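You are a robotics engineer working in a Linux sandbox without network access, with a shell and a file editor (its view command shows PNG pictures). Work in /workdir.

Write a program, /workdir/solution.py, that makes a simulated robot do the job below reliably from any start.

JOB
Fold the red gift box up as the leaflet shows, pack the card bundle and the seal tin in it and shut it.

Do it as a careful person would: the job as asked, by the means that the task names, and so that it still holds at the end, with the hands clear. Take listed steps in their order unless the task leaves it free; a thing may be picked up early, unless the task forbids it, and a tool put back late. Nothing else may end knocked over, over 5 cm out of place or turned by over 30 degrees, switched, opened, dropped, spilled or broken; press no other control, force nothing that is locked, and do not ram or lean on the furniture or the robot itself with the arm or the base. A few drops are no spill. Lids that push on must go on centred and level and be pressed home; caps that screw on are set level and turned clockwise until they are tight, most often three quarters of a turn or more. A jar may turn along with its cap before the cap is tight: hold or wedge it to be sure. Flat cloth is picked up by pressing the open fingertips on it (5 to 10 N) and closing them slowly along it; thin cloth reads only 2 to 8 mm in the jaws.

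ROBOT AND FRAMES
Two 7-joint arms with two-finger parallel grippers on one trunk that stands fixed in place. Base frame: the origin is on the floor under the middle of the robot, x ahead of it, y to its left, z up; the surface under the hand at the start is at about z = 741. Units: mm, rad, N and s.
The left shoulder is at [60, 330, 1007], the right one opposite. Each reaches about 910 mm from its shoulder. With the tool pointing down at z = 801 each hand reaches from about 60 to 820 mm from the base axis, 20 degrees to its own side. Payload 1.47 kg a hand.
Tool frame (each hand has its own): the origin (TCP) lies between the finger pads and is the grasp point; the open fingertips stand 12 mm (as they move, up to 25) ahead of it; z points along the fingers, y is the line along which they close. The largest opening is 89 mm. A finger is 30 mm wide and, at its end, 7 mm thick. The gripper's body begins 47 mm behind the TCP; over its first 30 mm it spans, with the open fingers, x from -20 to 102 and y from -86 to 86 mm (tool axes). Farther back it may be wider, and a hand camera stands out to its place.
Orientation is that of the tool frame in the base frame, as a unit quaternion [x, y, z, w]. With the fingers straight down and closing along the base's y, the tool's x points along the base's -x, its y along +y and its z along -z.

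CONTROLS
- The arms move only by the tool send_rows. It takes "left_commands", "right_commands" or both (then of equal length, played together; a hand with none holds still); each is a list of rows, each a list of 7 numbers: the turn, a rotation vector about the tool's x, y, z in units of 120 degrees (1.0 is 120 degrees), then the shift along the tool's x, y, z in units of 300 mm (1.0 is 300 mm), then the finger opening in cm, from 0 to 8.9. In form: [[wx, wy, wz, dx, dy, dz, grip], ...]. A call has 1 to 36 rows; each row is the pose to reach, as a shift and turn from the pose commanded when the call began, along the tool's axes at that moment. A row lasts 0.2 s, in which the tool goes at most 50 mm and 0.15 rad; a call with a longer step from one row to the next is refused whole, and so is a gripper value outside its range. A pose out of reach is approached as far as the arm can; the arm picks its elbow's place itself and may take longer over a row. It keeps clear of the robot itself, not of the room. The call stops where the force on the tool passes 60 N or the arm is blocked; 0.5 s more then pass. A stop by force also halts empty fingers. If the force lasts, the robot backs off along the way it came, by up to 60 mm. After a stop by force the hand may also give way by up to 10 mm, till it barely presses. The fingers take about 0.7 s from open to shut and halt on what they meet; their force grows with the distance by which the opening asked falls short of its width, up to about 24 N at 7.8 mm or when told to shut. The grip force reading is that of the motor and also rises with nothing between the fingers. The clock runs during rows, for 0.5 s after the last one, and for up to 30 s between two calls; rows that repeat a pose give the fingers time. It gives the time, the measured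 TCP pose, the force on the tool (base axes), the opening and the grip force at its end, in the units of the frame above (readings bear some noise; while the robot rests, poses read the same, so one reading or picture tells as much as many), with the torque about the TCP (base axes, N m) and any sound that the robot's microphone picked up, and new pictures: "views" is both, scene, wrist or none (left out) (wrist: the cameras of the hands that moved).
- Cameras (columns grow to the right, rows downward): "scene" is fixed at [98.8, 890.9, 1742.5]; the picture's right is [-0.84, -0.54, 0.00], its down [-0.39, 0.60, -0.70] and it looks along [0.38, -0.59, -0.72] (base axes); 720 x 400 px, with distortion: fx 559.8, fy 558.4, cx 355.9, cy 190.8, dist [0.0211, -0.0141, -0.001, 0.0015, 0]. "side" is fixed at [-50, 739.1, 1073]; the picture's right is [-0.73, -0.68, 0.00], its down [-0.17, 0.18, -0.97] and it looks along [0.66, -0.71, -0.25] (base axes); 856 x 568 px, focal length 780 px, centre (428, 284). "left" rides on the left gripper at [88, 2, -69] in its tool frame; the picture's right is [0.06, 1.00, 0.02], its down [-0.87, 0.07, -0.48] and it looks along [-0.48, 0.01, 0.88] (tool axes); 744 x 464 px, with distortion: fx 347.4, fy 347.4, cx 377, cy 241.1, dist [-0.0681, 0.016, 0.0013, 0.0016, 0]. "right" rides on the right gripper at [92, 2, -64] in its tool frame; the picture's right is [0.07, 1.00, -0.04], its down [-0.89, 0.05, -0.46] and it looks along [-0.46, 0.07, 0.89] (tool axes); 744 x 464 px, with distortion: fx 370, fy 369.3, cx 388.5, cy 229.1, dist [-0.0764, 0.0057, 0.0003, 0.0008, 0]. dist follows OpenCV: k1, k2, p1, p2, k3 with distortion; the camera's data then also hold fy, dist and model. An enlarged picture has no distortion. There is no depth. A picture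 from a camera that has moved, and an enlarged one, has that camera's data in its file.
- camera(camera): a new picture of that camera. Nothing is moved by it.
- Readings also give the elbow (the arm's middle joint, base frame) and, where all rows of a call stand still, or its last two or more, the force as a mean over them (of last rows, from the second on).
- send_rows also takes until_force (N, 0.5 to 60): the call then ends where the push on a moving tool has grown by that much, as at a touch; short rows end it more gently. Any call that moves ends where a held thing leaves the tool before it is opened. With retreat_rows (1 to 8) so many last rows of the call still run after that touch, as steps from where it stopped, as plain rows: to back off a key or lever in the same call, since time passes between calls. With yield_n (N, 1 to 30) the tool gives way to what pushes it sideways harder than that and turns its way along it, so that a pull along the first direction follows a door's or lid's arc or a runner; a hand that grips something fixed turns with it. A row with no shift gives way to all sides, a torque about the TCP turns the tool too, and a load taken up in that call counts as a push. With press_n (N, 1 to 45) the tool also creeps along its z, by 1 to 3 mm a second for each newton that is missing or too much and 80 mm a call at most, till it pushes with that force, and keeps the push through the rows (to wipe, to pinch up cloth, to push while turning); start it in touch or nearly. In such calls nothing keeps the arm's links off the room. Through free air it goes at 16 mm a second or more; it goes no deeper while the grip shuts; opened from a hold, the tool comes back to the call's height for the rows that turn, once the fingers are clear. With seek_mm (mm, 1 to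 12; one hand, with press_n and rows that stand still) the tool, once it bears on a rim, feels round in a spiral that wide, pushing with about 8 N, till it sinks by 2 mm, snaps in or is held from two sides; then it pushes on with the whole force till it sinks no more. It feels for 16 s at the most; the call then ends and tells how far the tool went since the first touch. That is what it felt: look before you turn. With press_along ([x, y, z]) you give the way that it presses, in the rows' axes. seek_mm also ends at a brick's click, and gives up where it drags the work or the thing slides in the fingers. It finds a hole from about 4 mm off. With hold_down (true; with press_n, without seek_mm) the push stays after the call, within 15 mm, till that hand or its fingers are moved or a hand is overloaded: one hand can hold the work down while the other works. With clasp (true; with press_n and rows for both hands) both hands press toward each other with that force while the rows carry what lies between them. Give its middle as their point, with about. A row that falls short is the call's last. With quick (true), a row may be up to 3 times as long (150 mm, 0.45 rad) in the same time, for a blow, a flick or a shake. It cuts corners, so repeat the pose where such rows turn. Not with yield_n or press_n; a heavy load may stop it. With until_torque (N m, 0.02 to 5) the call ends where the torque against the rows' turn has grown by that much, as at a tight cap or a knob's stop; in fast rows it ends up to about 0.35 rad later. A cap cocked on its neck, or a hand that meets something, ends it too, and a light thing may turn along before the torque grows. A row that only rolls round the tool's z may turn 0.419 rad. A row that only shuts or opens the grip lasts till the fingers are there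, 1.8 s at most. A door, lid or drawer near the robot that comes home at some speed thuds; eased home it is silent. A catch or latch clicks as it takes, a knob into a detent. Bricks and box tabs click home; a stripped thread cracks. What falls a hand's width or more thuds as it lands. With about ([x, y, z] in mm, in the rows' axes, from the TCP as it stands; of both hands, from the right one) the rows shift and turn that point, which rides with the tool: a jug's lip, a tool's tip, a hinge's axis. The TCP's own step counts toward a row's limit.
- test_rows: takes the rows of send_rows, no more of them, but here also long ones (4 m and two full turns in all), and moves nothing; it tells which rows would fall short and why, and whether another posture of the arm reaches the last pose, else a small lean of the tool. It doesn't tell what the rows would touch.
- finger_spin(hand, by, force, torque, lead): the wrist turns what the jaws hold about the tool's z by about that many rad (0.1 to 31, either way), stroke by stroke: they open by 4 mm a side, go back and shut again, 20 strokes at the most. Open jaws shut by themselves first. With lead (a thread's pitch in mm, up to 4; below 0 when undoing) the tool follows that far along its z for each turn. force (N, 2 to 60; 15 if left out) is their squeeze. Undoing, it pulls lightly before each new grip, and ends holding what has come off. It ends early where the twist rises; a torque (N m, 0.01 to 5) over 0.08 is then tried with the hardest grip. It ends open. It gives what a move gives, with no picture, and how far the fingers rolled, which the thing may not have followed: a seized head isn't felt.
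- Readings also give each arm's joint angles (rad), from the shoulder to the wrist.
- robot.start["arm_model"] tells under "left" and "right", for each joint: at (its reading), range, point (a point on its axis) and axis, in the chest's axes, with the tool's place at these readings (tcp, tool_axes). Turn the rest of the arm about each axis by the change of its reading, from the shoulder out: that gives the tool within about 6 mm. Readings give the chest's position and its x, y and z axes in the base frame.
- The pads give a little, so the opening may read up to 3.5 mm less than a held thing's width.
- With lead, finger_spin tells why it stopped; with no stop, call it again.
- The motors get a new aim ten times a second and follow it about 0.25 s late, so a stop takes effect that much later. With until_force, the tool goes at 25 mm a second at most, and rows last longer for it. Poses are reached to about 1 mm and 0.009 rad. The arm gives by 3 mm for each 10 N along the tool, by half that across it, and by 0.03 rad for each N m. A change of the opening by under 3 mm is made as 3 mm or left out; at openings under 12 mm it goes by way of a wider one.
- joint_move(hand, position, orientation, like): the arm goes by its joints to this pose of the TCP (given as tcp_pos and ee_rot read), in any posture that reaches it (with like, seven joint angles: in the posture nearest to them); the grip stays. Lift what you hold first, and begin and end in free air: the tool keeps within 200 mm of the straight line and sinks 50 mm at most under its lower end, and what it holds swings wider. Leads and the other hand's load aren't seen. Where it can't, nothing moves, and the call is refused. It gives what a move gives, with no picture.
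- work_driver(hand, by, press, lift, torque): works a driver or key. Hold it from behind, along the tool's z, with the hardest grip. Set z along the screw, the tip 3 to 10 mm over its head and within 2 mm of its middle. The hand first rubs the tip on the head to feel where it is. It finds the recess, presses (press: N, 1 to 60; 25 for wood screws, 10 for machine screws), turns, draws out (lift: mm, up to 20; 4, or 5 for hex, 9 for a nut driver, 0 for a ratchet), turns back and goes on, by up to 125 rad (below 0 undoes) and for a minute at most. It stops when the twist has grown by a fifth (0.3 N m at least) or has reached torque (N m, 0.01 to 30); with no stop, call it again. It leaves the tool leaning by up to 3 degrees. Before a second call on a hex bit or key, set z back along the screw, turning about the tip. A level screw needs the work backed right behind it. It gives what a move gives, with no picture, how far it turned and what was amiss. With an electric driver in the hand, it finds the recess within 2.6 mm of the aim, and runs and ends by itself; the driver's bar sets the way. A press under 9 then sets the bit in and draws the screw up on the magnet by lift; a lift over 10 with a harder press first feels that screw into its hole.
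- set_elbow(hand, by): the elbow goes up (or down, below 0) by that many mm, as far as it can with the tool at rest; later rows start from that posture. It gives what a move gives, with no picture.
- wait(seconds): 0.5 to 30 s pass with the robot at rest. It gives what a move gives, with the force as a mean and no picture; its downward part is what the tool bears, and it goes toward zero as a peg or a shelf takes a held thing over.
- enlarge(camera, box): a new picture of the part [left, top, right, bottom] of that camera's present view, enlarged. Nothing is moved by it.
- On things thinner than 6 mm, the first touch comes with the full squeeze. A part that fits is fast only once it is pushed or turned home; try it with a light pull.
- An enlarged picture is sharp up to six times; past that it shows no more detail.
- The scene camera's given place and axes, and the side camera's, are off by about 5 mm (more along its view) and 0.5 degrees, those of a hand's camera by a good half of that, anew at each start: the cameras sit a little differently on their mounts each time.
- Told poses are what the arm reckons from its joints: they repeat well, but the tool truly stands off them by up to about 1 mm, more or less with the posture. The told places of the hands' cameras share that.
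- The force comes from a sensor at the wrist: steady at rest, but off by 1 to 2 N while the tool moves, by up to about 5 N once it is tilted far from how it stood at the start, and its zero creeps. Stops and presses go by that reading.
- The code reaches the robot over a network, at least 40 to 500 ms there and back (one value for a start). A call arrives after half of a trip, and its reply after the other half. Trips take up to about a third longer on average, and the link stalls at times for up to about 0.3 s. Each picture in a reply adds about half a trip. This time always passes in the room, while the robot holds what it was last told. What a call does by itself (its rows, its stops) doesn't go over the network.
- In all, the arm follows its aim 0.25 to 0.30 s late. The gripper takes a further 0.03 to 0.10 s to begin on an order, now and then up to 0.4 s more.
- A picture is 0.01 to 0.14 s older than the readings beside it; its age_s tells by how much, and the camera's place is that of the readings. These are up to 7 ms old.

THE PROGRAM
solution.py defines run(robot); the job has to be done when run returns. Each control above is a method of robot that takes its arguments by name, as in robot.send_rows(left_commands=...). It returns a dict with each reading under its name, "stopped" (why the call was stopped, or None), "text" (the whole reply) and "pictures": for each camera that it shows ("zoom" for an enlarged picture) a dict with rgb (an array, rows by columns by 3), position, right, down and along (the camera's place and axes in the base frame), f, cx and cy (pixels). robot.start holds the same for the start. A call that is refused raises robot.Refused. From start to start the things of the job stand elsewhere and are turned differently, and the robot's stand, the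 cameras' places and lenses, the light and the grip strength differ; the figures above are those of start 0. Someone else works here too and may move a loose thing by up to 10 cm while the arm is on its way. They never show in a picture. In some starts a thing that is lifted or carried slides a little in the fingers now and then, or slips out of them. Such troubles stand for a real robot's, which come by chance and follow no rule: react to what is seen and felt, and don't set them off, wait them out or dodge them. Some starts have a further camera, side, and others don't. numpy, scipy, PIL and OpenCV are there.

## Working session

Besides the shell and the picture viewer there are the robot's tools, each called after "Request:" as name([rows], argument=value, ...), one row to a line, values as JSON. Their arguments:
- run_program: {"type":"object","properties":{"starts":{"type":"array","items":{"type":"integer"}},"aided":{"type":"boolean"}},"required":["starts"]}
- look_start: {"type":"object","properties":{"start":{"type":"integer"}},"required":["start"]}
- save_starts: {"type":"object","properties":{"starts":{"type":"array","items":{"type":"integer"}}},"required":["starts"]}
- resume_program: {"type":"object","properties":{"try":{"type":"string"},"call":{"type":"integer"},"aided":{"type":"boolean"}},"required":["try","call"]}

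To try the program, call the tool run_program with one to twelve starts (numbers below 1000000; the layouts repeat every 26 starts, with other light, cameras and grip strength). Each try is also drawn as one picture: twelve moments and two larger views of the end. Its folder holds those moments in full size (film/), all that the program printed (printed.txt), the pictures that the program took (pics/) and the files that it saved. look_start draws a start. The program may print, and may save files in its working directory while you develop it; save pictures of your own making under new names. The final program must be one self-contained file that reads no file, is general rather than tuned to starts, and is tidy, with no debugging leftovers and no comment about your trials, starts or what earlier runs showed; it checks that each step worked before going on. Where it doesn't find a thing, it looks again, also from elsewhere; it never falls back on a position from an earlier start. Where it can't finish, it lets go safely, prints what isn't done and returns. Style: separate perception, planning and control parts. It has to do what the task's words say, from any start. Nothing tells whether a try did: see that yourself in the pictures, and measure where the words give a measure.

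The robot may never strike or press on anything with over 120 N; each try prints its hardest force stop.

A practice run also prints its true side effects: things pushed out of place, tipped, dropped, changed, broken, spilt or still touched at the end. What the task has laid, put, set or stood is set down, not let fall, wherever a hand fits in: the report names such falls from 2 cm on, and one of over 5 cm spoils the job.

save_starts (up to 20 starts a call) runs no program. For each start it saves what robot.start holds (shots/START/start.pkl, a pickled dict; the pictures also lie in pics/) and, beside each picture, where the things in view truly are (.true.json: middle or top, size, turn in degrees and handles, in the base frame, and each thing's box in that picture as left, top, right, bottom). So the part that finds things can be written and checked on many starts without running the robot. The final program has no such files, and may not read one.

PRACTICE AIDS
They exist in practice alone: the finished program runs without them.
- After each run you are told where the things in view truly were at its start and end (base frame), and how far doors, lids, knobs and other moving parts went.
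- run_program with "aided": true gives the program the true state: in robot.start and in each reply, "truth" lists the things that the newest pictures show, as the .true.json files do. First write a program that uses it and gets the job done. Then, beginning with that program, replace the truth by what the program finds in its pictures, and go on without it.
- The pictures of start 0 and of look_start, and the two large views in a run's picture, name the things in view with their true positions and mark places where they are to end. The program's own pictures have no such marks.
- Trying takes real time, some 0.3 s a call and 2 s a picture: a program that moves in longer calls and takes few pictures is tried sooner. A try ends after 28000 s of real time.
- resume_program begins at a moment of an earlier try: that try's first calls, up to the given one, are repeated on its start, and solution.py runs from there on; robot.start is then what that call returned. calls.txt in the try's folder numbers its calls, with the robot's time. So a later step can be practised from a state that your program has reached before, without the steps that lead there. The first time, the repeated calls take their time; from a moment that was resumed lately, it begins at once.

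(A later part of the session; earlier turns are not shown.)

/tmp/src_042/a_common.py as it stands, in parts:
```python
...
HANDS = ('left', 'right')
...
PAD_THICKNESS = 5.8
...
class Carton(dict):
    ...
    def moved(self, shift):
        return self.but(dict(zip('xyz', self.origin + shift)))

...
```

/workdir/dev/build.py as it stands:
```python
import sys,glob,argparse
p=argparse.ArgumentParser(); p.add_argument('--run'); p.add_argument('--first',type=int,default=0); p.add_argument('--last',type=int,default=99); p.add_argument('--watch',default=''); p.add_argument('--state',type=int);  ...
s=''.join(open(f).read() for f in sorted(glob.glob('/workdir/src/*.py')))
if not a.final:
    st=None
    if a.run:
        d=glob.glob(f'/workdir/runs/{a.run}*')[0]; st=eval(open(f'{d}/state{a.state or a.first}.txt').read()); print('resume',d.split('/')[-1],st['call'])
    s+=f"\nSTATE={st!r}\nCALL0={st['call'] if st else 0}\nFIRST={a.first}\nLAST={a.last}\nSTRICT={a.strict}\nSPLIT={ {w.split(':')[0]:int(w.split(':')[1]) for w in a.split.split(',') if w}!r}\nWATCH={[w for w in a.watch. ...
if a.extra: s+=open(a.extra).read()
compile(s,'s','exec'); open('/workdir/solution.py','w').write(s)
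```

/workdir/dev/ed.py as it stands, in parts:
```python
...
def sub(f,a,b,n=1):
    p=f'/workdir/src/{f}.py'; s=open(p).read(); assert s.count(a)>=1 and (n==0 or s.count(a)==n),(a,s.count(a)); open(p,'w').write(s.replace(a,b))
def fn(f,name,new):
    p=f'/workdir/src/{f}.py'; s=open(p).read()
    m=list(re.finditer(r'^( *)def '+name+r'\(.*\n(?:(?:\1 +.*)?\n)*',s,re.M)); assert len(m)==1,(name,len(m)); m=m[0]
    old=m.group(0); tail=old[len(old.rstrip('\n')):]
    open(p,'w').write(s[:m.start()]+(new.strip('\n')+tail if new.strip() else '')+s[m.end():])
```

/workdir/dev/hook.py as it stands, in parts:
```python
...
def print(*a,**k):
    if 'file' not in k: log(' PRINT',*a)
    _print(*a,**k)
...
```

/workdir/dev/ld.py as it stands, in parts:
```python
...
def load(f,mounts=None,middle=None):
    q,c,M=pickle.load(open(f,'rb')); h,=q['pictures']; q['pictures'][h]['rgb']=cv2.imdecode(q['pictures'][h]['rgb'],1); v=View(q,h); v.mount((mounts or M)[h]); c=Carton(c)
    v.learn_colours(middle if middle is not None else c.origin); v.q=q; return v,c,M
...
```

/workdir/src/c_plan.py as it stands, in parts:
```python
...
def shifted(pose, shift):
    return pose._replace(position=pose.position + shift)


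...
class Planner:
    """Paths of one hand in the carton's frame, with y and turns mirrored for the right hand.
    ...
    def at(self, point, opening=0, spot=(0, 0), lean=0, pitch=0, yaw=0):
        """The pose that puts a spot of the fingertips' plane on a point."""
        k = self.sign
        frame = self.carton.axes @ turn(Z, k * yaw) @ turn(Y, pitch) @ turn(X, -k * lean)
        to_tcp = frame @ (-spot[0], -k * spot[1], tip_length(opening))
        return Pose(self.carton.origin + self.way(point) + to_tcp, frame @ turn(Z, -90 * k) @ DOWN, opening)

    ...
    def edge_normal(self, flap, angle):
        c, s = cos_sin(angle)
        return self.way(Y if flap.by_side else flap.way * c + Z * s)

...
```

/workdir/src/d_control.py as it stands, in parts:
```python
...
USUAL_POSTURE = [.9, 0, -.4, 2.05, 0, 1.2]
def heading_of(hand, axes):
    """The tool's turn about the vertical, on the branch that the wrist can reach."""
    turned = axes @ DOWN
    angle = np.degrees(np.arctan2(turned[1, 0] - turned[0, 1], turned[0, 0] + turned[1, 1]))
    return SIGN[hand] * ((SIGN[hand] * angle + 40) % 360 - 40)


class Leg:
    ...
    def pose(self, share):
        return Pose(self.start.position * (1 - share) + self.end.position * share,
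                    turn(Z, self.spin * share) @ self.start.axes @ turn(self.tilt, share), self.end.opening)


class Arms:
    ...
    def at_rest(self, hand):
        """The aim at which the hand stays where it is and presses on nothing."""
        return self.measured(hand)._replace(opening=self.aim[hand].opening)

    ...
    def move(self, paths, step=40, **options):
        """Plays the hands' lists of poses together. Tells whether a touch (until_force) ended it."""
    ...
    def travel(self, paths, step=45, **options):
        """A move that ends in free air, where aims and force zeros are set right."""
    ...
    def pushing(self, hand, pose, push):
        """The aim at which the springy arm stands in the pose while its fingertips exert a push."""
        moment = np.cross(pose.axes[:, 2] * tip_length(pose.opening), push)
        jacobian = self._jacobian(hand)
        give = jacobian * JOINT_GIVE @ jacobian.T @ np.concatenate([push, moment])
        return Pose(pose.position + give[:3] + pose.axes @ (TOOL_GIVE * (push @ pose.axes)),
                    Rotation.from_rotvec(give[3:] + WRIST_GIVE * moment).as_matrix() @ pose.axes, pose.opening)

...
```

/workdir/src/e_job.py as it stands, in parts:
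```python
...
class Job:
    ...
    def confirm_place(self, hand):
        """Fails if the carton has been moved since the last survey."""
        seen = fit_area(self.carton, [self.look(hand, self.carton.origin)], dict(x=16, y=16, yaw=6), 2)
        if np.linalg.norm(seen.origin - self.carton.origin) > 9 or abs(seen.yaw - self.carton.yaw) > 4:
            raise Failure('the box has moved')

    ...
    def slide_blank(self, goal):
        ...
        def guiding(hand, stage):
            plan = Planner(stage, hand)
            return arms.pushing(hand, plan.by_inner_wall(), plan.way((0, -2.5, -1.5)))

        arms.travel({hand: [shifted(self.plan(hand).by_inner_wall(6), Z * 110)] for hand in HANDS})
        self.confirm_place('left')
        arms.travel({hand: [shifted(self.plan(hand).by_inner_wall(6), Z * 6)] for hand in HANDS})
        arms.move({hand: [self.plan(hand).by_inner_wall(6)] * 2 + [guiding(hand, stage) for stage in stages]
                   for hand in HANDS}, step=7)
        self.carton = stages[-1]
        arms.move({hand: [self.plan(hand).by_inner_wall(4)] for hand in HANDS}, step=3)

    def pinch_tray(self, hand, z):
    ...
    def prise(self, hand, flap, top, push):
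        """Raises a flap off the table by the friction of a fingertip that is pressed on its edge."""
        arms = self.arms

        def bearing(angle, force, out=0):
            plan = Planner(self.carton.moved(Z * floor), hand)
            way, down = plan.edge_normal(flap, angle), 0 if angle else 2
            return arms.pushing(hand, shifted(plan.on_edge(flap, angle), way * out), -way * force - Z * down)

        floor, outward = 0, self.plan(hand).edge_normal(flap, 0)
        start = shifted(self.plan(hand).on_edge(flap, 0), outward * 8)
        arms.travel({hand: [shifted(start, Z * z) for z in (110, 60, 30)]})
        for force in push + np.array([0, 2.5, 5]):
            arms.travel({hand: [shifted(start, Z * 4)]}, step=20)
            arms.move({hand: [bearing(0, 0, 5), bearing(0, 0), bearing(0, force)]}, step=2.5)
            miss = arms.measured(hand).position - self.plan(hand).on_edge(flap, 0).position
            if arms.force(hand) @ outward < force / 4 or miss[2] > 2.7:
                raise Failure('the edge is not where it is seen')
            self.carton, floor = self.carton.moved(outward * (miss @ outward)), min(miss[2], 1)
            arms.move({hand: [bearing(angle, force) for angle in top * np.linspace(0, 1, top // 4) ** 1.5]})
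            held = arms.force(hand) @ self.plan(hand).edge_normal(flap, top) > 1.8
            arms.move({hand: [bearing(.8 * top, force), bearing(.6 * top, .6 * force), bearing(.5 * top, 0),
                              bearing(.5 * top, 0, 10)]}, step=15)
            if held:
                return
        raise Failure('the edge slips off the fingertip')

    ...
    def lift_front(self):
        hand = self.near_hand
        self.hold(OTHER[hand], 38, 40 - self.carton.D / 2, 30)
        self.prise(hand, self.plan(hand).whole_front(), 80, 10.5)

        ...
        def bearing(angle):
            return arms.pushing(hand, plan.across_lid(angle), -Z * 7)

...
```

```bash
cd /workdir && python - <<'E'
import pickle,numpy as np
np.set_printoptions(precision=2,suppress=True,linewidth=200)
D=pickle.load(open('runs/047_start11/data.pkl','rb'))
last=None
for tag,aim,r in D:
    j=np.array(r['right_joint angles']); 
    if last is None or np.abs(j-last).max()>.25:
        print(tag.ljust(18),int(r['clock']),np.array(r['right_tcp_pos']).astype(int),j,np.array(r['right_elbow']).astype(int))
        last=j
    if r['clock']>420: break
E
grep '^  ! ' runs/047_start11/log.txt | cut -c1-170 | head -20; cat runs/047_start11/state5.txt | cut -c1-700
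```

```text
measure_blank+3    1 [ 405 -223 1042] [ 1.13 -0.53 -0.65  2.2  -0.32  1.39 -2.54] [  41 -445 1280]
overview+1         7 [ 480 -200 1033] [ 0.89 -0.16 -0.55  1.99 -0.09  1.28 -1.2 ] [  79 -349 1303]
overview+1         11 [ 589 -129 1033] [ 0.89  0.37 -0.67  1.46  0.23  1.39  0.22] [ 176 -237 1265]
overview+1         17 [ 481  -80 1033] [ 1.24  0.04 -0.72  1.81  0.03  1.29  2.09] [ 110 -290 1298]
feel_table+4       20 [430 -42 774] [ 1.25  0.39 -0.58  2.23  0.37  0.61  1.96] [ 136 -194 1261]
survey+4           29 [592 -86 982] [ 0.95  0.47 -0.67  1.48  0.3   1.3   1.62] [ 185 -213 1250]
slide_blank+10     33 [ 304 -156  867] [ 1.14 -0.5  -0.54  2.76 -0.34  0.85  0.69] [  41 -433 1285]
slide_blank+12     35 [ 306 -158  763] [ 1.24 -0.09 -0.67  2.85 -0.17  0.37  0.54] [  95 -327 1303]
slide_blank+13     39 [284 -83 757] [ 1.37  0.05 -0.53  2.74  0.07  0.36  0.79] [  98 -277 1297]
survey+4           44 [580 -73 981] [ 1.07  0.48 -0.79  1.51  0.35  1.3   1.81] [ 172 -200 1249]
hold+3             47 [430 -45 832] [ 1.28  0.17 -0.69  2.34  0.6   0.6   1.69] [ 117 -253 1288]
hold+5             49 [431 -44 771] [ 1.23  0.36 -0.6   2.32  0.89  0.53  1.45] [ 137 -204 1265]
survey+4           85 [580 -74 981] [ 1.1   0.5  -0.84  1.51  0.38  1.31  1.79] [ 172 -195 1248]
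prise+11           96 [ 429 -152  787] [ 1.36  0.23 -0.89  2.45  0.35  0.56  1.75] [ 120 -240 1284]
survey+4           126 [580 -73 981] [ 1.12  0.51 -0.87  1.51  0.39  1.31  1.77] [ 171 -193 1246]
hold+3             129 [437 -45 833] [ 1.4   0.22 -0.82  2.31  0.66  0.64  1.64] [ 114 -240 1285]
hold+5             131 [437 -46 771] [ 1.27  0.39 -0.66  2.29  0.93  0.56  1.42] [ 135 -195 1262]
survey+4           148 [578 -71 981] [ 1.14  0.52 -0.89  1.5   0.41  1.32  1.78] [ 170 -189 1246]
fold_ear+2         161 [390 -52 767] [ 1.51  0.35 -0.79  2.39  0.58  0.54  1.82] [ 104 -197 1269]
fold_ear+2         166 [330 -67 832] [ 1.78 -0.18 -1.04  2.58 -0.2   0.62  2.47] [ 110 -347 1299]
survey+4           170 [578 -73 982] [ 1.2   0.55 -0.99  1.51  0.47  1.33  1.73] [ 165 -180 1242]
prise+11           182 [ 280 -101  788] [ 1.77 -0.22 -1.04  2.77 -0.38  0.51  2.64] [ 111 -357 1299]
prise+13           184 [ 281 -101  760] [ 1.94 -0.03 -1.16  2.79 -0.07  0.36  2.41] [ 100 -300 1300]
prise+19           191 [343 -84 835] [ 1.83 -0.21 -1.13  2.56 -0.29  0.68  2.5 ] [ 116 -355 1298]
prise+13           195 [ 280 -101  761] [ 1.96 -0.04 -1.18  2.79 -0.09  0.37  2.43] [ 101 -303 1301]
prise+14           198 [281 -87 757] [ 1.98  0.07 -1.12  2.76  0.17  0.36  2.27] [  86 -272 1298]
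prise+19           203 [342 -79 835] [ 1.9  -0.23 -1.2   2.56 -0.33  0.68  2.52] [ 121 -358 1297]
prise+13           207 [ 280 -101  761] [ 2.05 -0.05 -1.28  2.79 -0.13  0.37  2.46] [ 103 -306 1299]
prise+14           210 [280 -83 758] [ 2.12  0.1  -1.22  2.75  0.28  0.36  2.19] [  76 -262 1297]
prise+19           215 [337 -79 830] [ 1.96 -0.22 -1.24  2.56 -0.32  0.69  2.53] [ 123 -354 1297]
survey+4           220 [578 -62 981] [ 2.85 -0.61 -2.08  1.48 -0.54  1.37  2.36] [ 255 -339 1232]
mend_postures+5    223 [ 438 -169 1012] [ 2.36  0.46 -2.14  2.13  0.4   1.3   1.62] [  16 -224 1282]
mend_postures+7    232 [533 -98 990] [-2.52 -0.96  2.5   0.62 -2.62 -1.66 -1.31] [ 293 -202 1141]
roll_front+6       242 [251 -32 772] [-1.83 -0.32  2.6   2.33 -2.47 -0.47 -1.28] [ 121 -206 1271]
roll_front+7       248 [390 -44 814] [-2.09 -0.53  2.53  1.92 -2.47 -0.78 -1.45] [ 177 -184 1239]
survey+4           285 [541 -77 962] [-2.55 -1.08  2.47  0.46 -2.53 -1.67 -1.18] [ 309 -202 1107]
hold+3             289 [412 -41 833] [-2.17 -0.52  2.55  1.87 -2.43 -0.82 -1.51] [ 186 -195 1240]
survey+4           307 [545 -78 960] [-2.55 -1.09  2.41  0.47 -2.47 -1.67 -1.19] [ 310 -205 1107]
fold_ear+2         319 [458 -52 767] [-2.18 -0.85  2.5   1.55 -2.48 -0.92 -1.4 ] [ 227 -143 1167]
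fold_ear+2         325 [517 -71 832] [-2.32 -0.92  2.47  1.23 -2.52 -1.16 -1.38] [ 258 -162 1151]
survey+4           328 [552 -80 938] [-2.53 -1.12  2.35  0.5  -2.43 -1.64 -1.23] [ 311 -199 1100]
survey+4           344 [389 -68 981] [-1.89 -0.43  2.32  1.58 -2.81 -1.27 -1.11] [ 145 -194 1258]
pinch_tray+2       347 [534 -87 982] [-2.52 -0.99  2.51  0.58 -2.63 -1.66 -1.22] [ 296 -197 1133]
raise_back+11      357 [ 551 -135  881] [-2.98 -0.5   3.07  1.71 -2.42 -0.77 -3.06] [ 245 -302 1238]
raise_back+15      365 [ 651 -192  829] [-3.05 -0.95  2.97  1.1  -2.4  -0.98 -3.06] [ 328 -315 1134]
survey+4           372 [ 604 -138  897] [-2.54 -1.26  2.01  0.46 -2.3  -1.55 -1.51] [ 323 -207 1075]
raise_back+11      384 [ 573 -148  862] [-2.98 -0.53  3.05  1.7  -2.41 -0.67 -3.07] [ 251 -303 1233]
raise_back+15      392 [ 666 -209  824] [-3.06 -0.94  2.96  1.12 -2.4  -0.92 -3.06] [ 328 -317 1137]
survey+4           399 [ 628 -170  890] [-2.6  -1.28  2.02  0.42 -2.36 -1.49 -1.5 ] [ 329 -221 1068]
  ! 102 right hand out of reach, approached as far as the arm can: row 3 (row 3: joint 6 at its end (1 is at the shoulder); short by 14.0 mm and 0.0 rad)
  ! 117 heard: click, click
  ! 121 right hand out of reach, approached as far as the arm can: row 9 (row 9: joint 6 at its end (1 is at the shoulder); short by 33.0 mm and 0.017 rad)
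  ! 131 right hand out of reach, approached as far as the arm can: row 9 (row 9: joint 6 at its end (1 is at the shoulder); short by 32.0 mm and 0.035 rad)
  ! 141 right hand out of reach, approached as far as the arm can: row 9 (row 9: joint 6 at its end (1 is at the shoulder); short by 21.0 mm and 0.017 rad)
  ! 144 right hand out of reach, approached as far as the arm can: row 1 (row 1: joint 6 at its end (1 is at the shoulder); short by 3.0 mm and 0.017 rad)
  ! 154 right hand out of reach, approached as far as the arm can: row 4 (row 4: joint 6 at its end (1 is at the shoulder); short by 16.0 mm and 0.0 rad)
  ! 158 right hand out of reach, approached as far as the arm can: row 14 (row 14: joint 3, 7 at its end (1 is at the shoulder); short by 12.0 mm and 0.122 ra
  ! 160 right hand out of reach, approached as far as the arm can: row 1 (row 1: joint 3, 7 at its end (1 is at the shoulder); short by 24.0 mm and 0.105 rad)
  ! 162 right hand out of reach, approached as far as the arm can: row 8 (row 8: joint 1, 7 at its end (1 is at the shoulder); short by 11.0 mm and 0.017 rad)
  ! 164 right hand out of reach, approached as far as the arm can: row 15 (row 15: joint 6 at its end (1 is at the shoulder); short by 23.0 mm and 0.105 rad)
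  ! 168 right hand out of reach, approached as far as the arm can: row 1 (row 1: the arm is stretched; short by 32.0 mm and 0.07 rad)
  ! 172 right hand out of reach, approached as far as the arm can: row 11 (row 11: joint 3, 7 at its end (1 is at the shoulder); short by 5.0 mm and 0.07 rad)
  ! 174 right hand out of reach, approached as far as the arm can: row 1 (row 1: joint 3, 7 at its end (1 is at the shoulder); short by 17.0 mm and 0.087 rad)
  ! 176 right hand out of reach, approached as far as the arm can: row 8 (row 8: joint 1, 7 at its end (1 is at the shoulder); short by 21.0 mm and 0.017 rad)
  ! 178 right hand out of reach, approached as far as the arm can: row 15 (row 15: the arm is stretched; short by 13.0 mm and 0.052 rad)
{'call': 79, 'carton': {'x': 427.3986115971281, 'y': -0.09972219076457932, 'z': 732.6880101747411, 'yaw': 0.5068070359431402, 'W': 162.65297073757426, 'D': 131.92774494667407, 'H': 43.64459062890087, 'bottom': 0.0, 'front wall': 0.0, 'wall top': 0.0, 'inner wall': 0.0, 'back wall': 0.0, 'lid': 0.0, 'lid flap': 0.0, 'left side': 81.85778089362594, 'left lid wing': 0.0, 'left front ear': 88.43530357679882, 'left back ear': 0.0, 'right side': 80.90653776724056, 'right lid wing': 0.0, 'right front ear': 88.00601395747034, 'right back ear': 0.0}, 'mounts': {'left': [-3.3793369633105854, 0.8867247467561009, 3.0099545575598396, 0.05419344947412178, -0.3989277681934976, 0.005424399741625668], 'right
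```

```bash
cd /workdir && awk '/^== 5/,/^== 6/' runs/047_start11/log.txt | cut -c1-150; echo; head -32 runs/047_start4/log.txt | tail -20 | cut -c1-220; sed -n 120,200p dev/hook.py
```

```text
== 5 the front wall call 79 t 170.8 real 215
  . 80 hold+3 l[-27.   15.6  76.8] F[ 0.  -0.1  0.2] w0
  . 82 hold+5 l[-25.7  15.2  15. ] F[ 0.  -0.1  0. ] w0
  > 83 hold+6 l[-25.8  15.2   6.2] F[ 1.7 -0.4 35.7] w0
  . 84 prise+11 r[-147.8 -100.    31.2] F[ 0.1  0.  -0.1] w0
  . 85 prise+13 r[-146.7 -100.5    3.4] F[-0.1 -0.1  0.1] w0
  > 86 prise+14 r[-147.   -90.4    0.1] F[-1.4 -9.9  6. ] w0
  > 87 prise+19 r[-85.1 -85.3  77.9] F[0.1 0.  0. ] w0
  > 88 prise+21 r[-130.6 -101.4   48.6] F[0.1 0.1 0. ] w0
  . 89 prise+13 r[-147.5 -101.6    4.1] F[-0.1  0.   0.1] w0
  > 90 prise+14 r[-146.6  -88.3    0.5] F[-1.  -9.1  5.4] w0
  > 91 prise+19 r[-85.  -83.9  78.4] F[ 0.1 -0.1 -0.1] w0
  > 92 prise+21 r[-130.8 -100.8   49.5] F[ 0.2 -0.1 -0.1] w0
  . 93 prise+13 r[-147.6 -105.5    4.4] F[0.2 0.  0. ] w0
  > 94 prise+14 r[-147.3  -87.2    0.9] F[-2.3 -6.1 -0.1] w0
  > 95 prise+19 r[-91.2 -89.   73.3] F[-8.8 -8.5 -6.6] w0
  > 96 prise+21 r[-130.6 -101.6   50. ] F[0.  0.1 0. ] w0
  . 97 survey+4 l[150.1  74.1 225.3] F[-0.4  0.2 -0.2] w0 r[150.7 -74.3 224.3] F[ 0.4 -0.1 -0.2] w0
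 S 99 share 0.86 box[425.4   3.9  -4.8] err[-0.6 -0.1  0.2]
== 6 the inner wall call 99 t 220.9 real 285

 S 20 share 1.00 box[459.5 -78.9  -3.7] err[-0.5  0.1  0.3]
  dims [176.8 132.6  48.  736.3] [176.0, 133.0, 3.0] [737.0, 740.0]
== 1 the left side call 20 t 34.8 real 39
 bring 458 0
  . 21 slide_blank+10 l[-151.8   96.6  110.1] F[ 0.2 -0.1 -0.2] w0 r[-151.9  -96.3  109.9] F[0.2 0.5 0.8] w0
  . 23 slide_blank+12 l[-152.6   96.4    5.9] F[-0.1  0.1  0.2] w0 r[-151.6  -96.     6.3] F[-0.1 -0.3 -0.1] w0
  ! 24 stopped in row 11 (right hand): the force on the tool passed its limit at 60 N (the readings are from after the stop); the commanded pose is now the m
  > 24 slide_blank+13 l[-155.4  116.2    1.6] F[-0.9  2.3  4.1] w0 r[-151.4  -64.1    0.3] F[ 0.1 -0.1  0.3] w0
 PRINT The left side: a move was stopped in row 11 (right hand): the force on the tool passed its limit at 60 N (the readings are from after the stop); the commanded pose is now the measured one
  . 25 survey+4 l[149.6  73.1 224. ] F[ 0.1 -0.1 -0.3] w0 r[149.6 -75.1 224.3] F[-0.3  0.1  0. ] w0
 S 27 share 1.00 box[459.6 -48.7  -2.4] err[-0.4  0.3 -0.4]
 bring 458 0
  . 28 slide_blank+10 l[-152.5   96.6  109.5] F[-0.5 -0.2  0.1] w0 r[-152.3  -96.   110.9] F[-0.2 -0.2 -0.2] w0
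  . 30 slide_blank+12 l[-151.7   96.6    6.1] F[0.2 0.3 0.1] w0 r[-151.5  -95.5    6.6] F[0.3 0.  0.1] w0
  > 31 slide_blank+13 l[-159.2  132.     0.7] F[ 0.3  1.1 -0.2] w0 r[-152.1  -48.7    0.5] F[-2.1 -6.   7.8] w0
  > 32 slide_blank+16 l[-151.6   93.4    0.7] F[ 0.1 -0.3  0. ] w0 r[-152.   -91.4    0.4] F[-0.6  1.5  3. ] w0
  . 33 survey+4 l[150.3  75.1 225.2] F[ 0.   0.  -0.2] w0 r[150.  -74.1 224.3] F[0.2 0.  0.1] w0
 S 35 share 1.00 box[457.7  -1.5  -0.5] err[-1.3  0.5  0.5]
  . 36 hold+3 r[ -0.4 -47.   76.2] F[ 0.   0.1 -0.2] w0
  . 38 hold+5 r[ -0.1 -46.2  14.8] F[-0.2  0.3 -0.2] w0
        ok=True
    except Exception as e:
        log(' EXC',repr(e) if isinstance(e,(RuntimeError,Failure)) else traceback.format_exc())
    if J.carton: snap(J,'end')
    log('END',ok,name,'t',J.arms.reply['clock'],f'real {_time.time()-t0:.0f}'); _print('END',ok,name); pickle.dump(DATA,open('data.pkl','wb'))
```

```bash
cd /workdir; grep -h 'slide_blank+13' runs/04[4-7]*/log.txt | cut -c1-150 | sed 's/slide_blank+13//' | head -30; for d in runs/04[4-7]*; do echo "$d $(awk '/^== 5/,/^== 6/' $d/log.txt | grep -E 'prise\+(14|19|13|15|18|20)' | grep '>' | sed -E 's/.*prise\+[0-9]+ //; s/ w0//' | tr -s ' ' | tr '\n' '|' | cut -c1-260)"; done
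```

```text
  > 24  l[-120.3  144.2    2.7] F[-1.2 -1.3  7.3] w0 r[-169.5  -22.7    0.1] F[ 0.2 -0.7  0.2] w0
  > 25  l[-101.7  168.     3.1] F[ 0.  -0.8  5.4] w0 r[-145.2   26.4    0. ] F[-0.5 -0.3 -0.2] w0
  > 25  l[-163.7   35.2   -0.1] F[-0.1  4.9  2.9] w0 r[-133.3 -135.6    0.3] F[ 0.2 -2.7  0.3] w0
  > 25  l[-120.8  151.1    0.4] F[ 0.3  2.2 -0.1] w0 r[-152.6  -12.6    0.2] F[-0.1 -6.4  6.4] w0
  > 24  l[-165.3   34.8    0.2] F[-0.3  5.7  3.7] w0 r[-134.  -135.9    0.2] F[-0.4 -2.8  1.8] w0
  > 24  l[-155.4  116.2    1.6] F[-0.9  2.3  4.1] w0 r[-151.4  -64.1    0.3] F[ 0.1 -0.1  0.3] w0
  > 31  l[-159.2  132.     0.7] F[ 0.3  1.1 -0.2] w0 r[-152.1  -48.7    0.5] F[-2.1 -6.   7.8] w0
  > 25  l[-140.   151.2    0.5] F[-0.2  2.2  3.2] w0 r[-155.1  -29.     0.7] F[-2.6 -9.3  9.9] w0
  > 25  l[-201.2   88.7    0.3] F[0.9 3.8 0.7] w0 r[-142.   -72.8    0.1] F[-0.7 -5.1  1.9] w0
  > 24  l[-145.6    8.2    0. ] F[-0.4  6.1  5.4] w0 r[-140.6 -168.9   -0.2] F[-0.1 -2.5  0. ] w0
runs/044_start3 
runs/045_start1 l[-142.5 98. -0.1] F[-1. 7. 5.5]|l[-78.7 93.8 78.9] F[ 0. -0.3 -0.5]|l[-125.1 109.4 49.4] F[-0.1 -0.1 -0.3]|l[-141.9 101. 0. ] F[-0.2 -0.7 0.1]|l[-142.8 97.8 0. ] F[-1.4 7.3 0.6]|l[-81. 97.7 77.8] F[-2.5 8.4 -1. ]|l[-124.9 108.9 50.9] F[ 0.1 0. -0.3]|
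runs/045_start12 l[-145.1 84.4 0.5] F[0. 7.2 2.8]|l[-81.3 80.1 79.7] F[-0.1 0.2 0. ]|l[-127.7 94.6 50.4] F[ 0.5 -0.1 -0.1]|l[-145.6 82.8 0.4] F[-0.9 6.4 1.3]|l[-86.4 82.9 75.2] F[-5.2 7. -2.4]|l[-127.9 95.1 50. ] F[ 0.5 0. -0.2]|
runs/045_start6 r[-147.3 -95. 0.5] F[ -1.9 -10.6 8.6]|r[-85. -90.3 77.9] F[-0.1 0. 0.1]|r[-130.7 -105.1 49.4] F[-0.1 -0.2 -0.2]|r[-147.1 -94.4 0.2] F[-0.3 -8.5 2.9]|r[-88.4 -94.2 74.1] F[ -4.7 -11.4 -0.9]|r[-130.9 -105. 48.8] F[-0.2 -0.5 0.1]|
runs/046_start1 
runs/047_start11 r[-147. -90.4 0.1] F[-1.4 -9.9 6. ]|r[-85.1 -85.3 77.9] F[0.1 0. 0. ]|r[-146.6 -88.3 0.5] F[-1. -9.1 5.4]|r[-85. -83.9 78.4] F[ 0.1 -0.1 -0.1]|r[-147.3 -87.2 0.9] F[-2.3 -6.1 -0.1]|r[-91.2 -89. 73.3] F[-8.8 -8.5 -6.6]|
runs/047_start32 r[-147.3 -95. 0.1] F[-2.4 -8.2 4.3]|r[-85. -89.8 78. ] F[-0.2 -0.1 0.3]|r[-147.7 -92.8 0.4] F[-1.7 -6.4 0.6]|r[-88.7 -93.2 74.9] F[-5.2 -7.5 -1.7]|
runs/047_start4 r[-156.2 -98.3 0.3] F[-0.4 -8.4 2.6]|r[-88.8 -98.4 84.9] F[ -2.7 -10.6 2.8]|
runs/047_start5 r[-160.4 -97.6 0.3] F[-0.8 -8.1 5.5]|r[-87.8 -98.3 90.8] F[ -2. -10.2 1.2]|
runs/047_start7 r[-158.9 -93.4 -0.1] F[ 0.7 -8.2 1.4]|r[-87.7 -93.4 87.9] F[-2.2 -9.8 0.8]|
runs/047_start9 l[-152.9 95.4 0. ] F[-0.5 5.8 1. ]|l[-82.1 91.4 87.5] F[-0.7 -0.1 0.1]|l[-153.6 94.9 -0.2] F[-1.5 7.6 2.6]|l[-85.7 95.5 83.6] F[-3.7 11.2 -1.2]|
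```

```bash
cd /workdir && cat src/a_common.py
```

```text
"""Folds a roll-end gift box from its flat blank, packs a card bundle and a tin, and shuts it.

Parts: geometry, the carton's model, perception, planning, control, and the job's steps.
Lengths are in mm, forces in N and angles in degrees. The carton's frame has its origin on the
table under the middle of the bottom panel, x toward the lid, y to the left and z up.
"""
from collections import namedtuple
from functools import partial
from itertools import product

import cv2
import numpy as np
from scipy.optimize import least_squares
from scipy.spatial.transform import Rotation

# ---------------------------------------------------------------------------- geometry

X, Y, Z = np.eye(3)
HANDS = ('left', 'right')
SIGN = {'left': 1, 'right': -1}
OTHER = {'left': 'right', 'right': 'left'}
DOWN = np.diag([-1.0, 1.0, -1.0])
PAD_HALF_WIDTH = 15.3
PAD_THICKNESS = 5.8
ROUGH_TABLE_HEIGHT = 741.0


class Failure(Exception):
    """A step did not have its effect."""


def turn(axis, degrees):
    return cv2.Rodrigues(np.asarray(axis, float) * np.radians(degrees))[0]


def cos_sin(degrees):
    return np.cos(np.radians(degrees)), np.sin(np.radians(degrees))


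def wrap(degrees, period=360):
    return (degrees + period / 2) % period - period / 2


def tip_length(opening):
    """How far the fingertips stand ahead of the TCP; the jaws swing on 55 mm links."""
    return np.sqrt(55 ** 2 - (opening / 2 - 9.04) ** 2) - 29.74


def hand_blocks(opening):
    """Blocks that hold the hand, as (low, high) corners in the tool frame; its camera is last."""
    half, blocks = opening / 2, []
    for k in (1, -1):
        blocks += [((-18, k * (half - 3), 2), (18, k * (half + 15), -50)),
                   ((-20, k * (half - 6), -46), (20, k * (half + 48), -80))]
    blocks += [((-42, -55, -70), (42, 55, -330)), ((-60, -26, -80), (108, 26, -148))]
    return np.sort(blocks, 1) + Z * tip_length(opening)


# ---------------------------------------------------------------------------- the carton

CARD = 3.0
RIM = 6.9


class Carton(dict):
    """Pose, sizes and crease angles (under the panels' names) of the carton."""

    __getattr__ = dict.__getitem__

    @classmethod
    def blank(cls, x, y, z, yaw):
        carton = cls(x=x, y=y, z=z, yaw=yaw, W=165.0, D=130.0, H=47.0)
        carton.update({name: 0.0 for name in carton.pattern()})
        return carton

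    def but(self, changes):
        return Carton(self, **changes)

    def moved(self, shift):
        return self.but(dict(zip('xyz', self.origin + shift)))

    @property
    def origin(self):
        return np.array([self.x, self.y, self.z])

    @property
    def axes(self):
        return turn(Z, self.yaw)

    @property
    def lid_length(self):
        return self.D - 3 * CARD

    @property
    def flap(self):
        """Height of the lid's wings and of its tuck flap."""
        return self.H - 8.3

    def to_base(self, points):
        return self.origin + np.asarray(points, float) @ self.axes.T

    def from_base(self, points):
        return (np.asarray(points, float) - self.origin) @ self.axes

    def pattern(self):
        """For each panel: its parent, a point on its crease, its way out and its flat outline."""
        w, d, h = self.W / 2, self.D / 2, self.H
        rim, hem = -d - h - RIM, -d - 2 * h - RIM + 2.3
        lid, tuck = d + h, d + h + self.lid_length
        post = d - CARD

        def both(*half):
            return [*half, *[(x, -y) for x, y in half[::-1]]]

        panels = {
            'bottom': (None, (0, 0), X, both((-d, w), (d, w))),
            'front wall': ('bottom', (-d, 0), -X, both((-d - h, w + 1.5), (-d, w + 1.5))),
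            'wall top': ('front wall', (-d - h, 0), -X, both((rim, w - 2.6), (-d - h, w - 2.6))),
            'inner wall': ('wall top', (rim, 0), -X, both(
                (hem, .35 * w), (hem - CARD, .36 * w), (hem - CARD, .75 * w), (hem, .76 * w),
                (hem, w - 5.4), (rim, w - 2.6))),
            'back wall': ('bottom', (d, 0), X, both((d, w), (lid, w))),
            'lid': ('back wall', (lid, 0), X, both((lid, w - 4.5), (tuck, w - 4.5))),
            'lid flap': ('lid', (tuck, 0), X, both((tuck, w - 9.2), (tuck + self.flap, w - 20.5))),
        }
        for hand, k in SIGN.items():
            side, top, out = f'{hand} side', w + h, w - 4.5
            outlines = {
                side: ('bottom', (0, w), Y * k, [(-post, w), (-post, top), (post, top), (post, w)]),
                f'{hand} lid wing': ('lid', (0, out), Y * k, [
                    (lid + 5, out), (lid + 11, out + .33 * self.flap),
                    (lid + 21, out + .6 * self.flap), (lid + .27 * self.D, out + .82 * self.flap),
                    (lid + .39 * self.D, out + self.flap), (tuck - 24, out + self.flap),
                    (tuck - 7, out)])}
            for end, e, length in (('front', -1, .364 * self.W), ('back', 1, h + 6.5)):
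                outlines[f'{hand} {end} ear'] = (side, (e * post, 0), X * e, [
                    (e * post, w + 3), (e * post, top - 2), (e * (post + .65 * length), top - 2),
                    (e * (post + length), top - 12), (e * (post + length), w + 3)])
            for name, (parent, (x, y), way, outline) in outlines.items():
                panels[name] = (parent, (x, k * y), way, [(x, k * y) for x, y in outline])
        return panels

    def panels(self):
        """For each panel: its corners at mid-thickness and its normal, in the base frame."""
        frames, result = {None: (self.axes, self.origin + Z * CARD / 2)}, {}
        for name, (parent, crease, way, outline) in self.pattern().items():
            axes, shift = frames[parent]
            folded = axes @ turn((way[1], -way[0], 0), self[name]) if self[name] else axes
            frames[name] = folded, shift + (axes - folded)[:, :2] @ crease
            result[name] = np.array(outline) @ folded[:, :2].T + frames[name][1], folded[:, 2]
        return result

    def edge_points(self):
        """Points along all edges and creases, in the base frame."""
        return np.vstack([np.linspace(corners, np.roll(corners, 1, 0), 16).reshape(-1, 3)
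                          for corners, _ in self.panels().values()])
```

```bash
cd /workdir && cat dev/ed.py && python - <<'E'
import sys; sys.path.insert(0,'dev')
from ed import *
import inspect
print(inspect.signature(sub))
E
grep -n 'by_inner_wall\|is_flipped\|take_usual' src/*.py | cut -c1-90
```

```text
import re
def sub(f,a,b,n=1):
    p=f'/workdir/src/{f}.py'; s=open(p).read(); assert s.count(a)>=1 and (n==0 or s.count(a)==n),(a,s.count(a)); open(p,'w').write(s.replace(a,b))
def fn(f,name,new):
    p=f'/workdir/src/{f}.py'; s=open(p).read()
    m=list(re.finditer(r'^( *)def '+name+r'\(.*\n(?:(?:\1 +.*)?\n)*',s,re.M)); assert len(m)==1,(name,len(m)); m=m[0]
    old=m.group(0); tail=old[len(old.rstrip('\n')):]
    open(p,'w').write(s[:m.start()]+(new.strip('\n')+tail if new.strip() else '')+s[m.end():])
(f, a, b, n=1)
src/c_plan.py:91:    def by_inner_wall(self, out=0):
src/d_control.py:99:    def is_flipped(self, hand):
src/d_control.py:108:    def take_usual_posture(self, hand, pose):
src/e_job.py:77:            arms.take_usual_posture(hand, upright(hand, (450, SIGN[hand] *
src/e_job.py:157:            return arms.pushing(hand, plan.by_inner_wall(), plan.way((0, 
src/e_job.py:159:        arms.travel({hand: [shifted(self.plan(hand).by_inner_wall(6), Z *
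src/e_job.py:161:        arms.travel({hand: [shifted(self.plan(hand).by_inner_wall(6), Z *
src/e_job.py:162:        arms.move({hand: [self.plan(hand).by_inner_wall(6)] * 2 + [guidin
src/e_job.py:165:        arms.move({hand: [self.plan(hand).by_inner_wall(4)] for hand in H
src/e_job.py:434:        for hand in filter(arms.is_flipped, HANDS):
src/e_job.py:438:            arms.take_usual_posture(hand, near)
```

```bash
cd /workdir && python - <<'E'
import sys; sys.path.insert(0,'dev')
from ed import *
fn('d_control','is_flipped','''
    def is_flipped(self, hand):
        """Near the trunk the shoulder may flip into a posture that cannot reach far."""
        swivel, tilt = self.reply[f'{hand}_joint angles'][:2]
        return abs(swivel) > 1.5 and tilt < 0
''')
fn('d_control','take_usual_posture','''
    def take_usual_posture(self, hand, pose):
        """In stages, since one long swing of the shoulder would dip the hand too far to be allowed."""
        wrist = float(np.radians(heading_of(hand, pose.axes))) - 2.6
        orientation = Rotation.from_matrix(pose.axes).as_quat().tolist()
        for posture in np.linspace(self.reply[f'{hand}_joint angles'][:6], USUAL_POSTURE, 4)[1:]:
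            try:
                self.reply = self.robot.joint_move(hand=hand, position=pose.position.tolist(),
                                                   orientation=orientation, like=[*posture.tolist(), wrist])
            except self.robot.Refused as refusal:
                print(f'The {hand} arm keeps its posture: {refusal}')
        self.aim[hand] = self.at_rest(hand)
''')
sub('e_job',"""            return arms.pushing(hand, plan.by_inner_wall(), plan.way((0, -2.5, -1.5)))

        arms.travel({hand: [shifted(self.plan(hand).by_inner_wall(6), Z * 110)] for hand in HANDS})
        self.confirm_place('left')
        arms.travel({hand: [shifted(self.plan(hand).by_inner_wall(6), Z * 6)] for hand in HANDS})
        arms.move({hand: [self.plan(hand).by_inner_wall(6)] * 2 + [guiding(hand, stage) for stage in stages]
                   for hand in HANDS}, step=7)
        self.carton = stages[-1]
        arms.move({hand: [self.plan(hand).by_inner_wall(4)] for hand in HANDS}, step=3)
""","""            return arms.pushing(hand, plan.by_inner_wall(0, .5), plan.way(Y * -2.5))

        arms.travel({hand: [self.plan(hand).by_inner_wall(6, 110)] for hand in HANDS})
        self.confirm_place('left')
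        arms.travel({hand: [self.plan(hand).by_inner_wall(6, 6)] for hand in HANDS})
        arms.move({hand: [self.plan(hand).by_inner_wall(6, z) for z in (3, 0, 0)]
                   + [guiding(hand, stage) for stage in stages] for hand in HANDS}, step=7)
        self.carton = stages[-1]
        arms.move({hand: [self.plan(hand).by_inner_wall(4, 1)] for hand in HANDS}, step=3)
""")
fn('c_plan','by_inner_wall','''
    def by_inner_wall(self, out, z):
        """A finger's back faces the side edge of the flat inner wall."""
        return self.at((-self.d - .73 * self.w - 21, self.w - 4.3 + out, z), spot=(PAD_THICKNESS, 0), yaw=-90)
''')
sub('e_job',"""        def bearing(angle, force, out=0):
            plan = Planner(self.carton.moved(Z * floor), hand)
            way, down = plan.edge_normal(flap, angle), 0 if angle else 2
""","""        def bearing(angle, force, out=0, down=0):
            plan = Planner(self.carton.moved(Z * floor), hand)
            way = plan.edge_normal(flap, angle)
""")
sub('e_job',"[bearing(0, 0, 5), bearing(0, 0), bearing(0, force)]","[bearing(0, 0, 5, 2), bearing(0, 0, 0, 2), bearing(0, force, 0, 2)]")
sub('e_job',"""            arms.move({hand: [bearing(angle, force) for angle in top * np.linspace(0, 1, top // 4) ** 1.5]})""",
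"""            arms.move({hand: [bearing(top * u ** 1.5, force) for u in (0, *np.linspace(0, 1, top // 4))]})""")
sub('e_job',"80, 10.5)","80, 12)")
E
python dev/build.py --run 047_start11 --first 6 --strict 3
```

```text
resume 047_start11 99
```

Request:
resume_program(try="047_start11", call=99, aided=true)

```text
start 11: the program ran to its end; ended at 441 s after 114 calls; force stops 0; side effects: none; picture: runs/048_start11/film.png
truly, at the start (base frame, mm): red gift box middle [431.0, -42.0, 735.0], turned -79.0 degrees; card bundle middle [421.0, 241.0, 741.0], turned -126.0 degrees; red gift box inside top [433.0, -42.0, 736.0], turned -79.0 degrees; seal tin middle [400.0, -225.0, 741.0], turned -58.0 degrees; red gift box right front ear middle [361.0, -161.0, 735.0], turned to -0.0 degrees (shut 90.0, open 0.0); red gift box right side middle [451.0, -143.0, 735.0], turned to 0.0 degrees (shut 90.0, open 0.0); red gift box left side middle [411.0, 59.0, 735.0], turned to 0.0 degrees (shut 90.0, open 0.0); red gift box left back ear middle [497.0, 76.0, 735.0], turned to 0.0 degrees (shut 90.0, open 0.0); stamp cleaner bottle middle [416.0, 426.0, 845.0], turned -29.0 degrees; red gift box right back ear middle [537.0, -126.0, 735.0], turned to 0.0 degrees (shut 90.0, open 0.0); red gift box left front ear middle [321.0, 41.0, 735.0], turned to -0.0 degrees (shut 90.0, open 0.0); red gift box front wall middle [345.0, -59.0, 735.0], turned to -0.0 degrees (shut 90.0, open 0.0); red gift box left lid wing middle [583.0, 83.0, 735.0], turned to 0.0 degrees (shut 90.0, open 0.0); red gift box wall top middle [320.0, -64.0, 735.0], turned to -0.0 degrees (shut 90.0, open 0.0); red gift box inner wall middle [296.0, -69.0, 735.0], turned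 to 0.0 degrees (shut 90.0, open 0.0); red gift box back wall middle [518.0, -25.0, 735.0], turned to -0.0 degrees (shut 90.0, open 0.0)
truly, at the end (base frame, mm): red gift box middle [435.0, -1.0, 735.0], turned -90.0 degrees; card bundle middle [421.0, 241.0, 741.0], turned -126.0 degrees; red gift box inside top [437.0, -1.0, 736.0], turned -90.0 degrees; seal tin middle [400.0, -225.0, 741.0], turned -58.0 degrees; red gift box right lid wing middle [609.0, -94.0, 735.0], turned to 0.0 degrees (shut 90.0, open 0.0); red gift box wall top middle [372.0, 0.0, 778.0], turned to 90.6 degrees (shut 90.0, open 0.0); red gift box left front ear middle [373.0, 52.0, 757.0], turned to 89.6 degrees (shut 90.0, open 0.0); red gift box inner wall middle [376.0, 0.0, 757.0], turned to 88.4 degrees (shut 90.0, open 0.0); red gift box front wall middle [369.0, 0.0, 757.0], turned to 89.3 degrees (shut 90.0, open 0.0); red gift box left side middle [436.0, 81.0, 757.0], turned to 89.8 degrees (shut 90.0, open 0.0); red gift box right back ear middle [498.0, -57.0, 756.0], turned to 89.9 degrees (shut 90.0, open 0.0); red gift box left back ear middle [498.0, 56.0, 756.0], turned to 90.4 degrees (shut 90.0, open 0.0); red gift box lid middle [606.0, -1.0, 735.0], turned to 0.0 degrees (shut 90.0, open 0.0); red gift box right side middle [435.0, -82.0, 757.0], turned to 89.8 degrees (shut 90.0, open 0.0); red gift box lid flap middle [685.0, -1.0, 735.0], turned to -0.0 degrees (shut 90.0, open 0.0); red gift box back wall middle [524.0, -1.0, 735.0], turned to -0.0 degrees (shut 90.0, open 0.0)
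truly, parts that move: red gift box right front ear turns from 90 (shut) to 0 (open) degrees: -0 at the start, -23.8 to 154.7 on the way, 89.6 at the end; red gift box right side turns from 90 (shut) to 0 (open) degrees: 0 at the start, 0 to 144.4 on the way, 89.8 at the end; red gift box left side turns from 90 (shut) to 0 (open) degrees: 0 at the start, 0 to 144.9 on the way, 89.8 at the end; red gift box left back ear turns from 90 (shut) to 0 (open) degrees: 0 at the start, -25.1 to 159.9 on the way, 90.4 at the end; red gift box right back ear turns from 90 (shut) to 0 (open) degrees: 0 at the start, -23.8 to 158.8 on the way, 89.9 at the end; red gift box left front ear turns from 90 (shut) to 0 (open) degrees: -0 at the start, -25.1 to 155.5 on the way, 89.6 at the end; red gift box front wall turns from 90 (shut) to 0 (open) degrees: -0 at the start, -0 to 92.1 on the way, 89.3 at the end; red gift box left lid wing turns from 90 (shut) to 0 (open) degrees: 0 at the start, 0 to 0 on the way, 0 at the end
The back wall: the front wall is not between the fingers
END False the back wall
```

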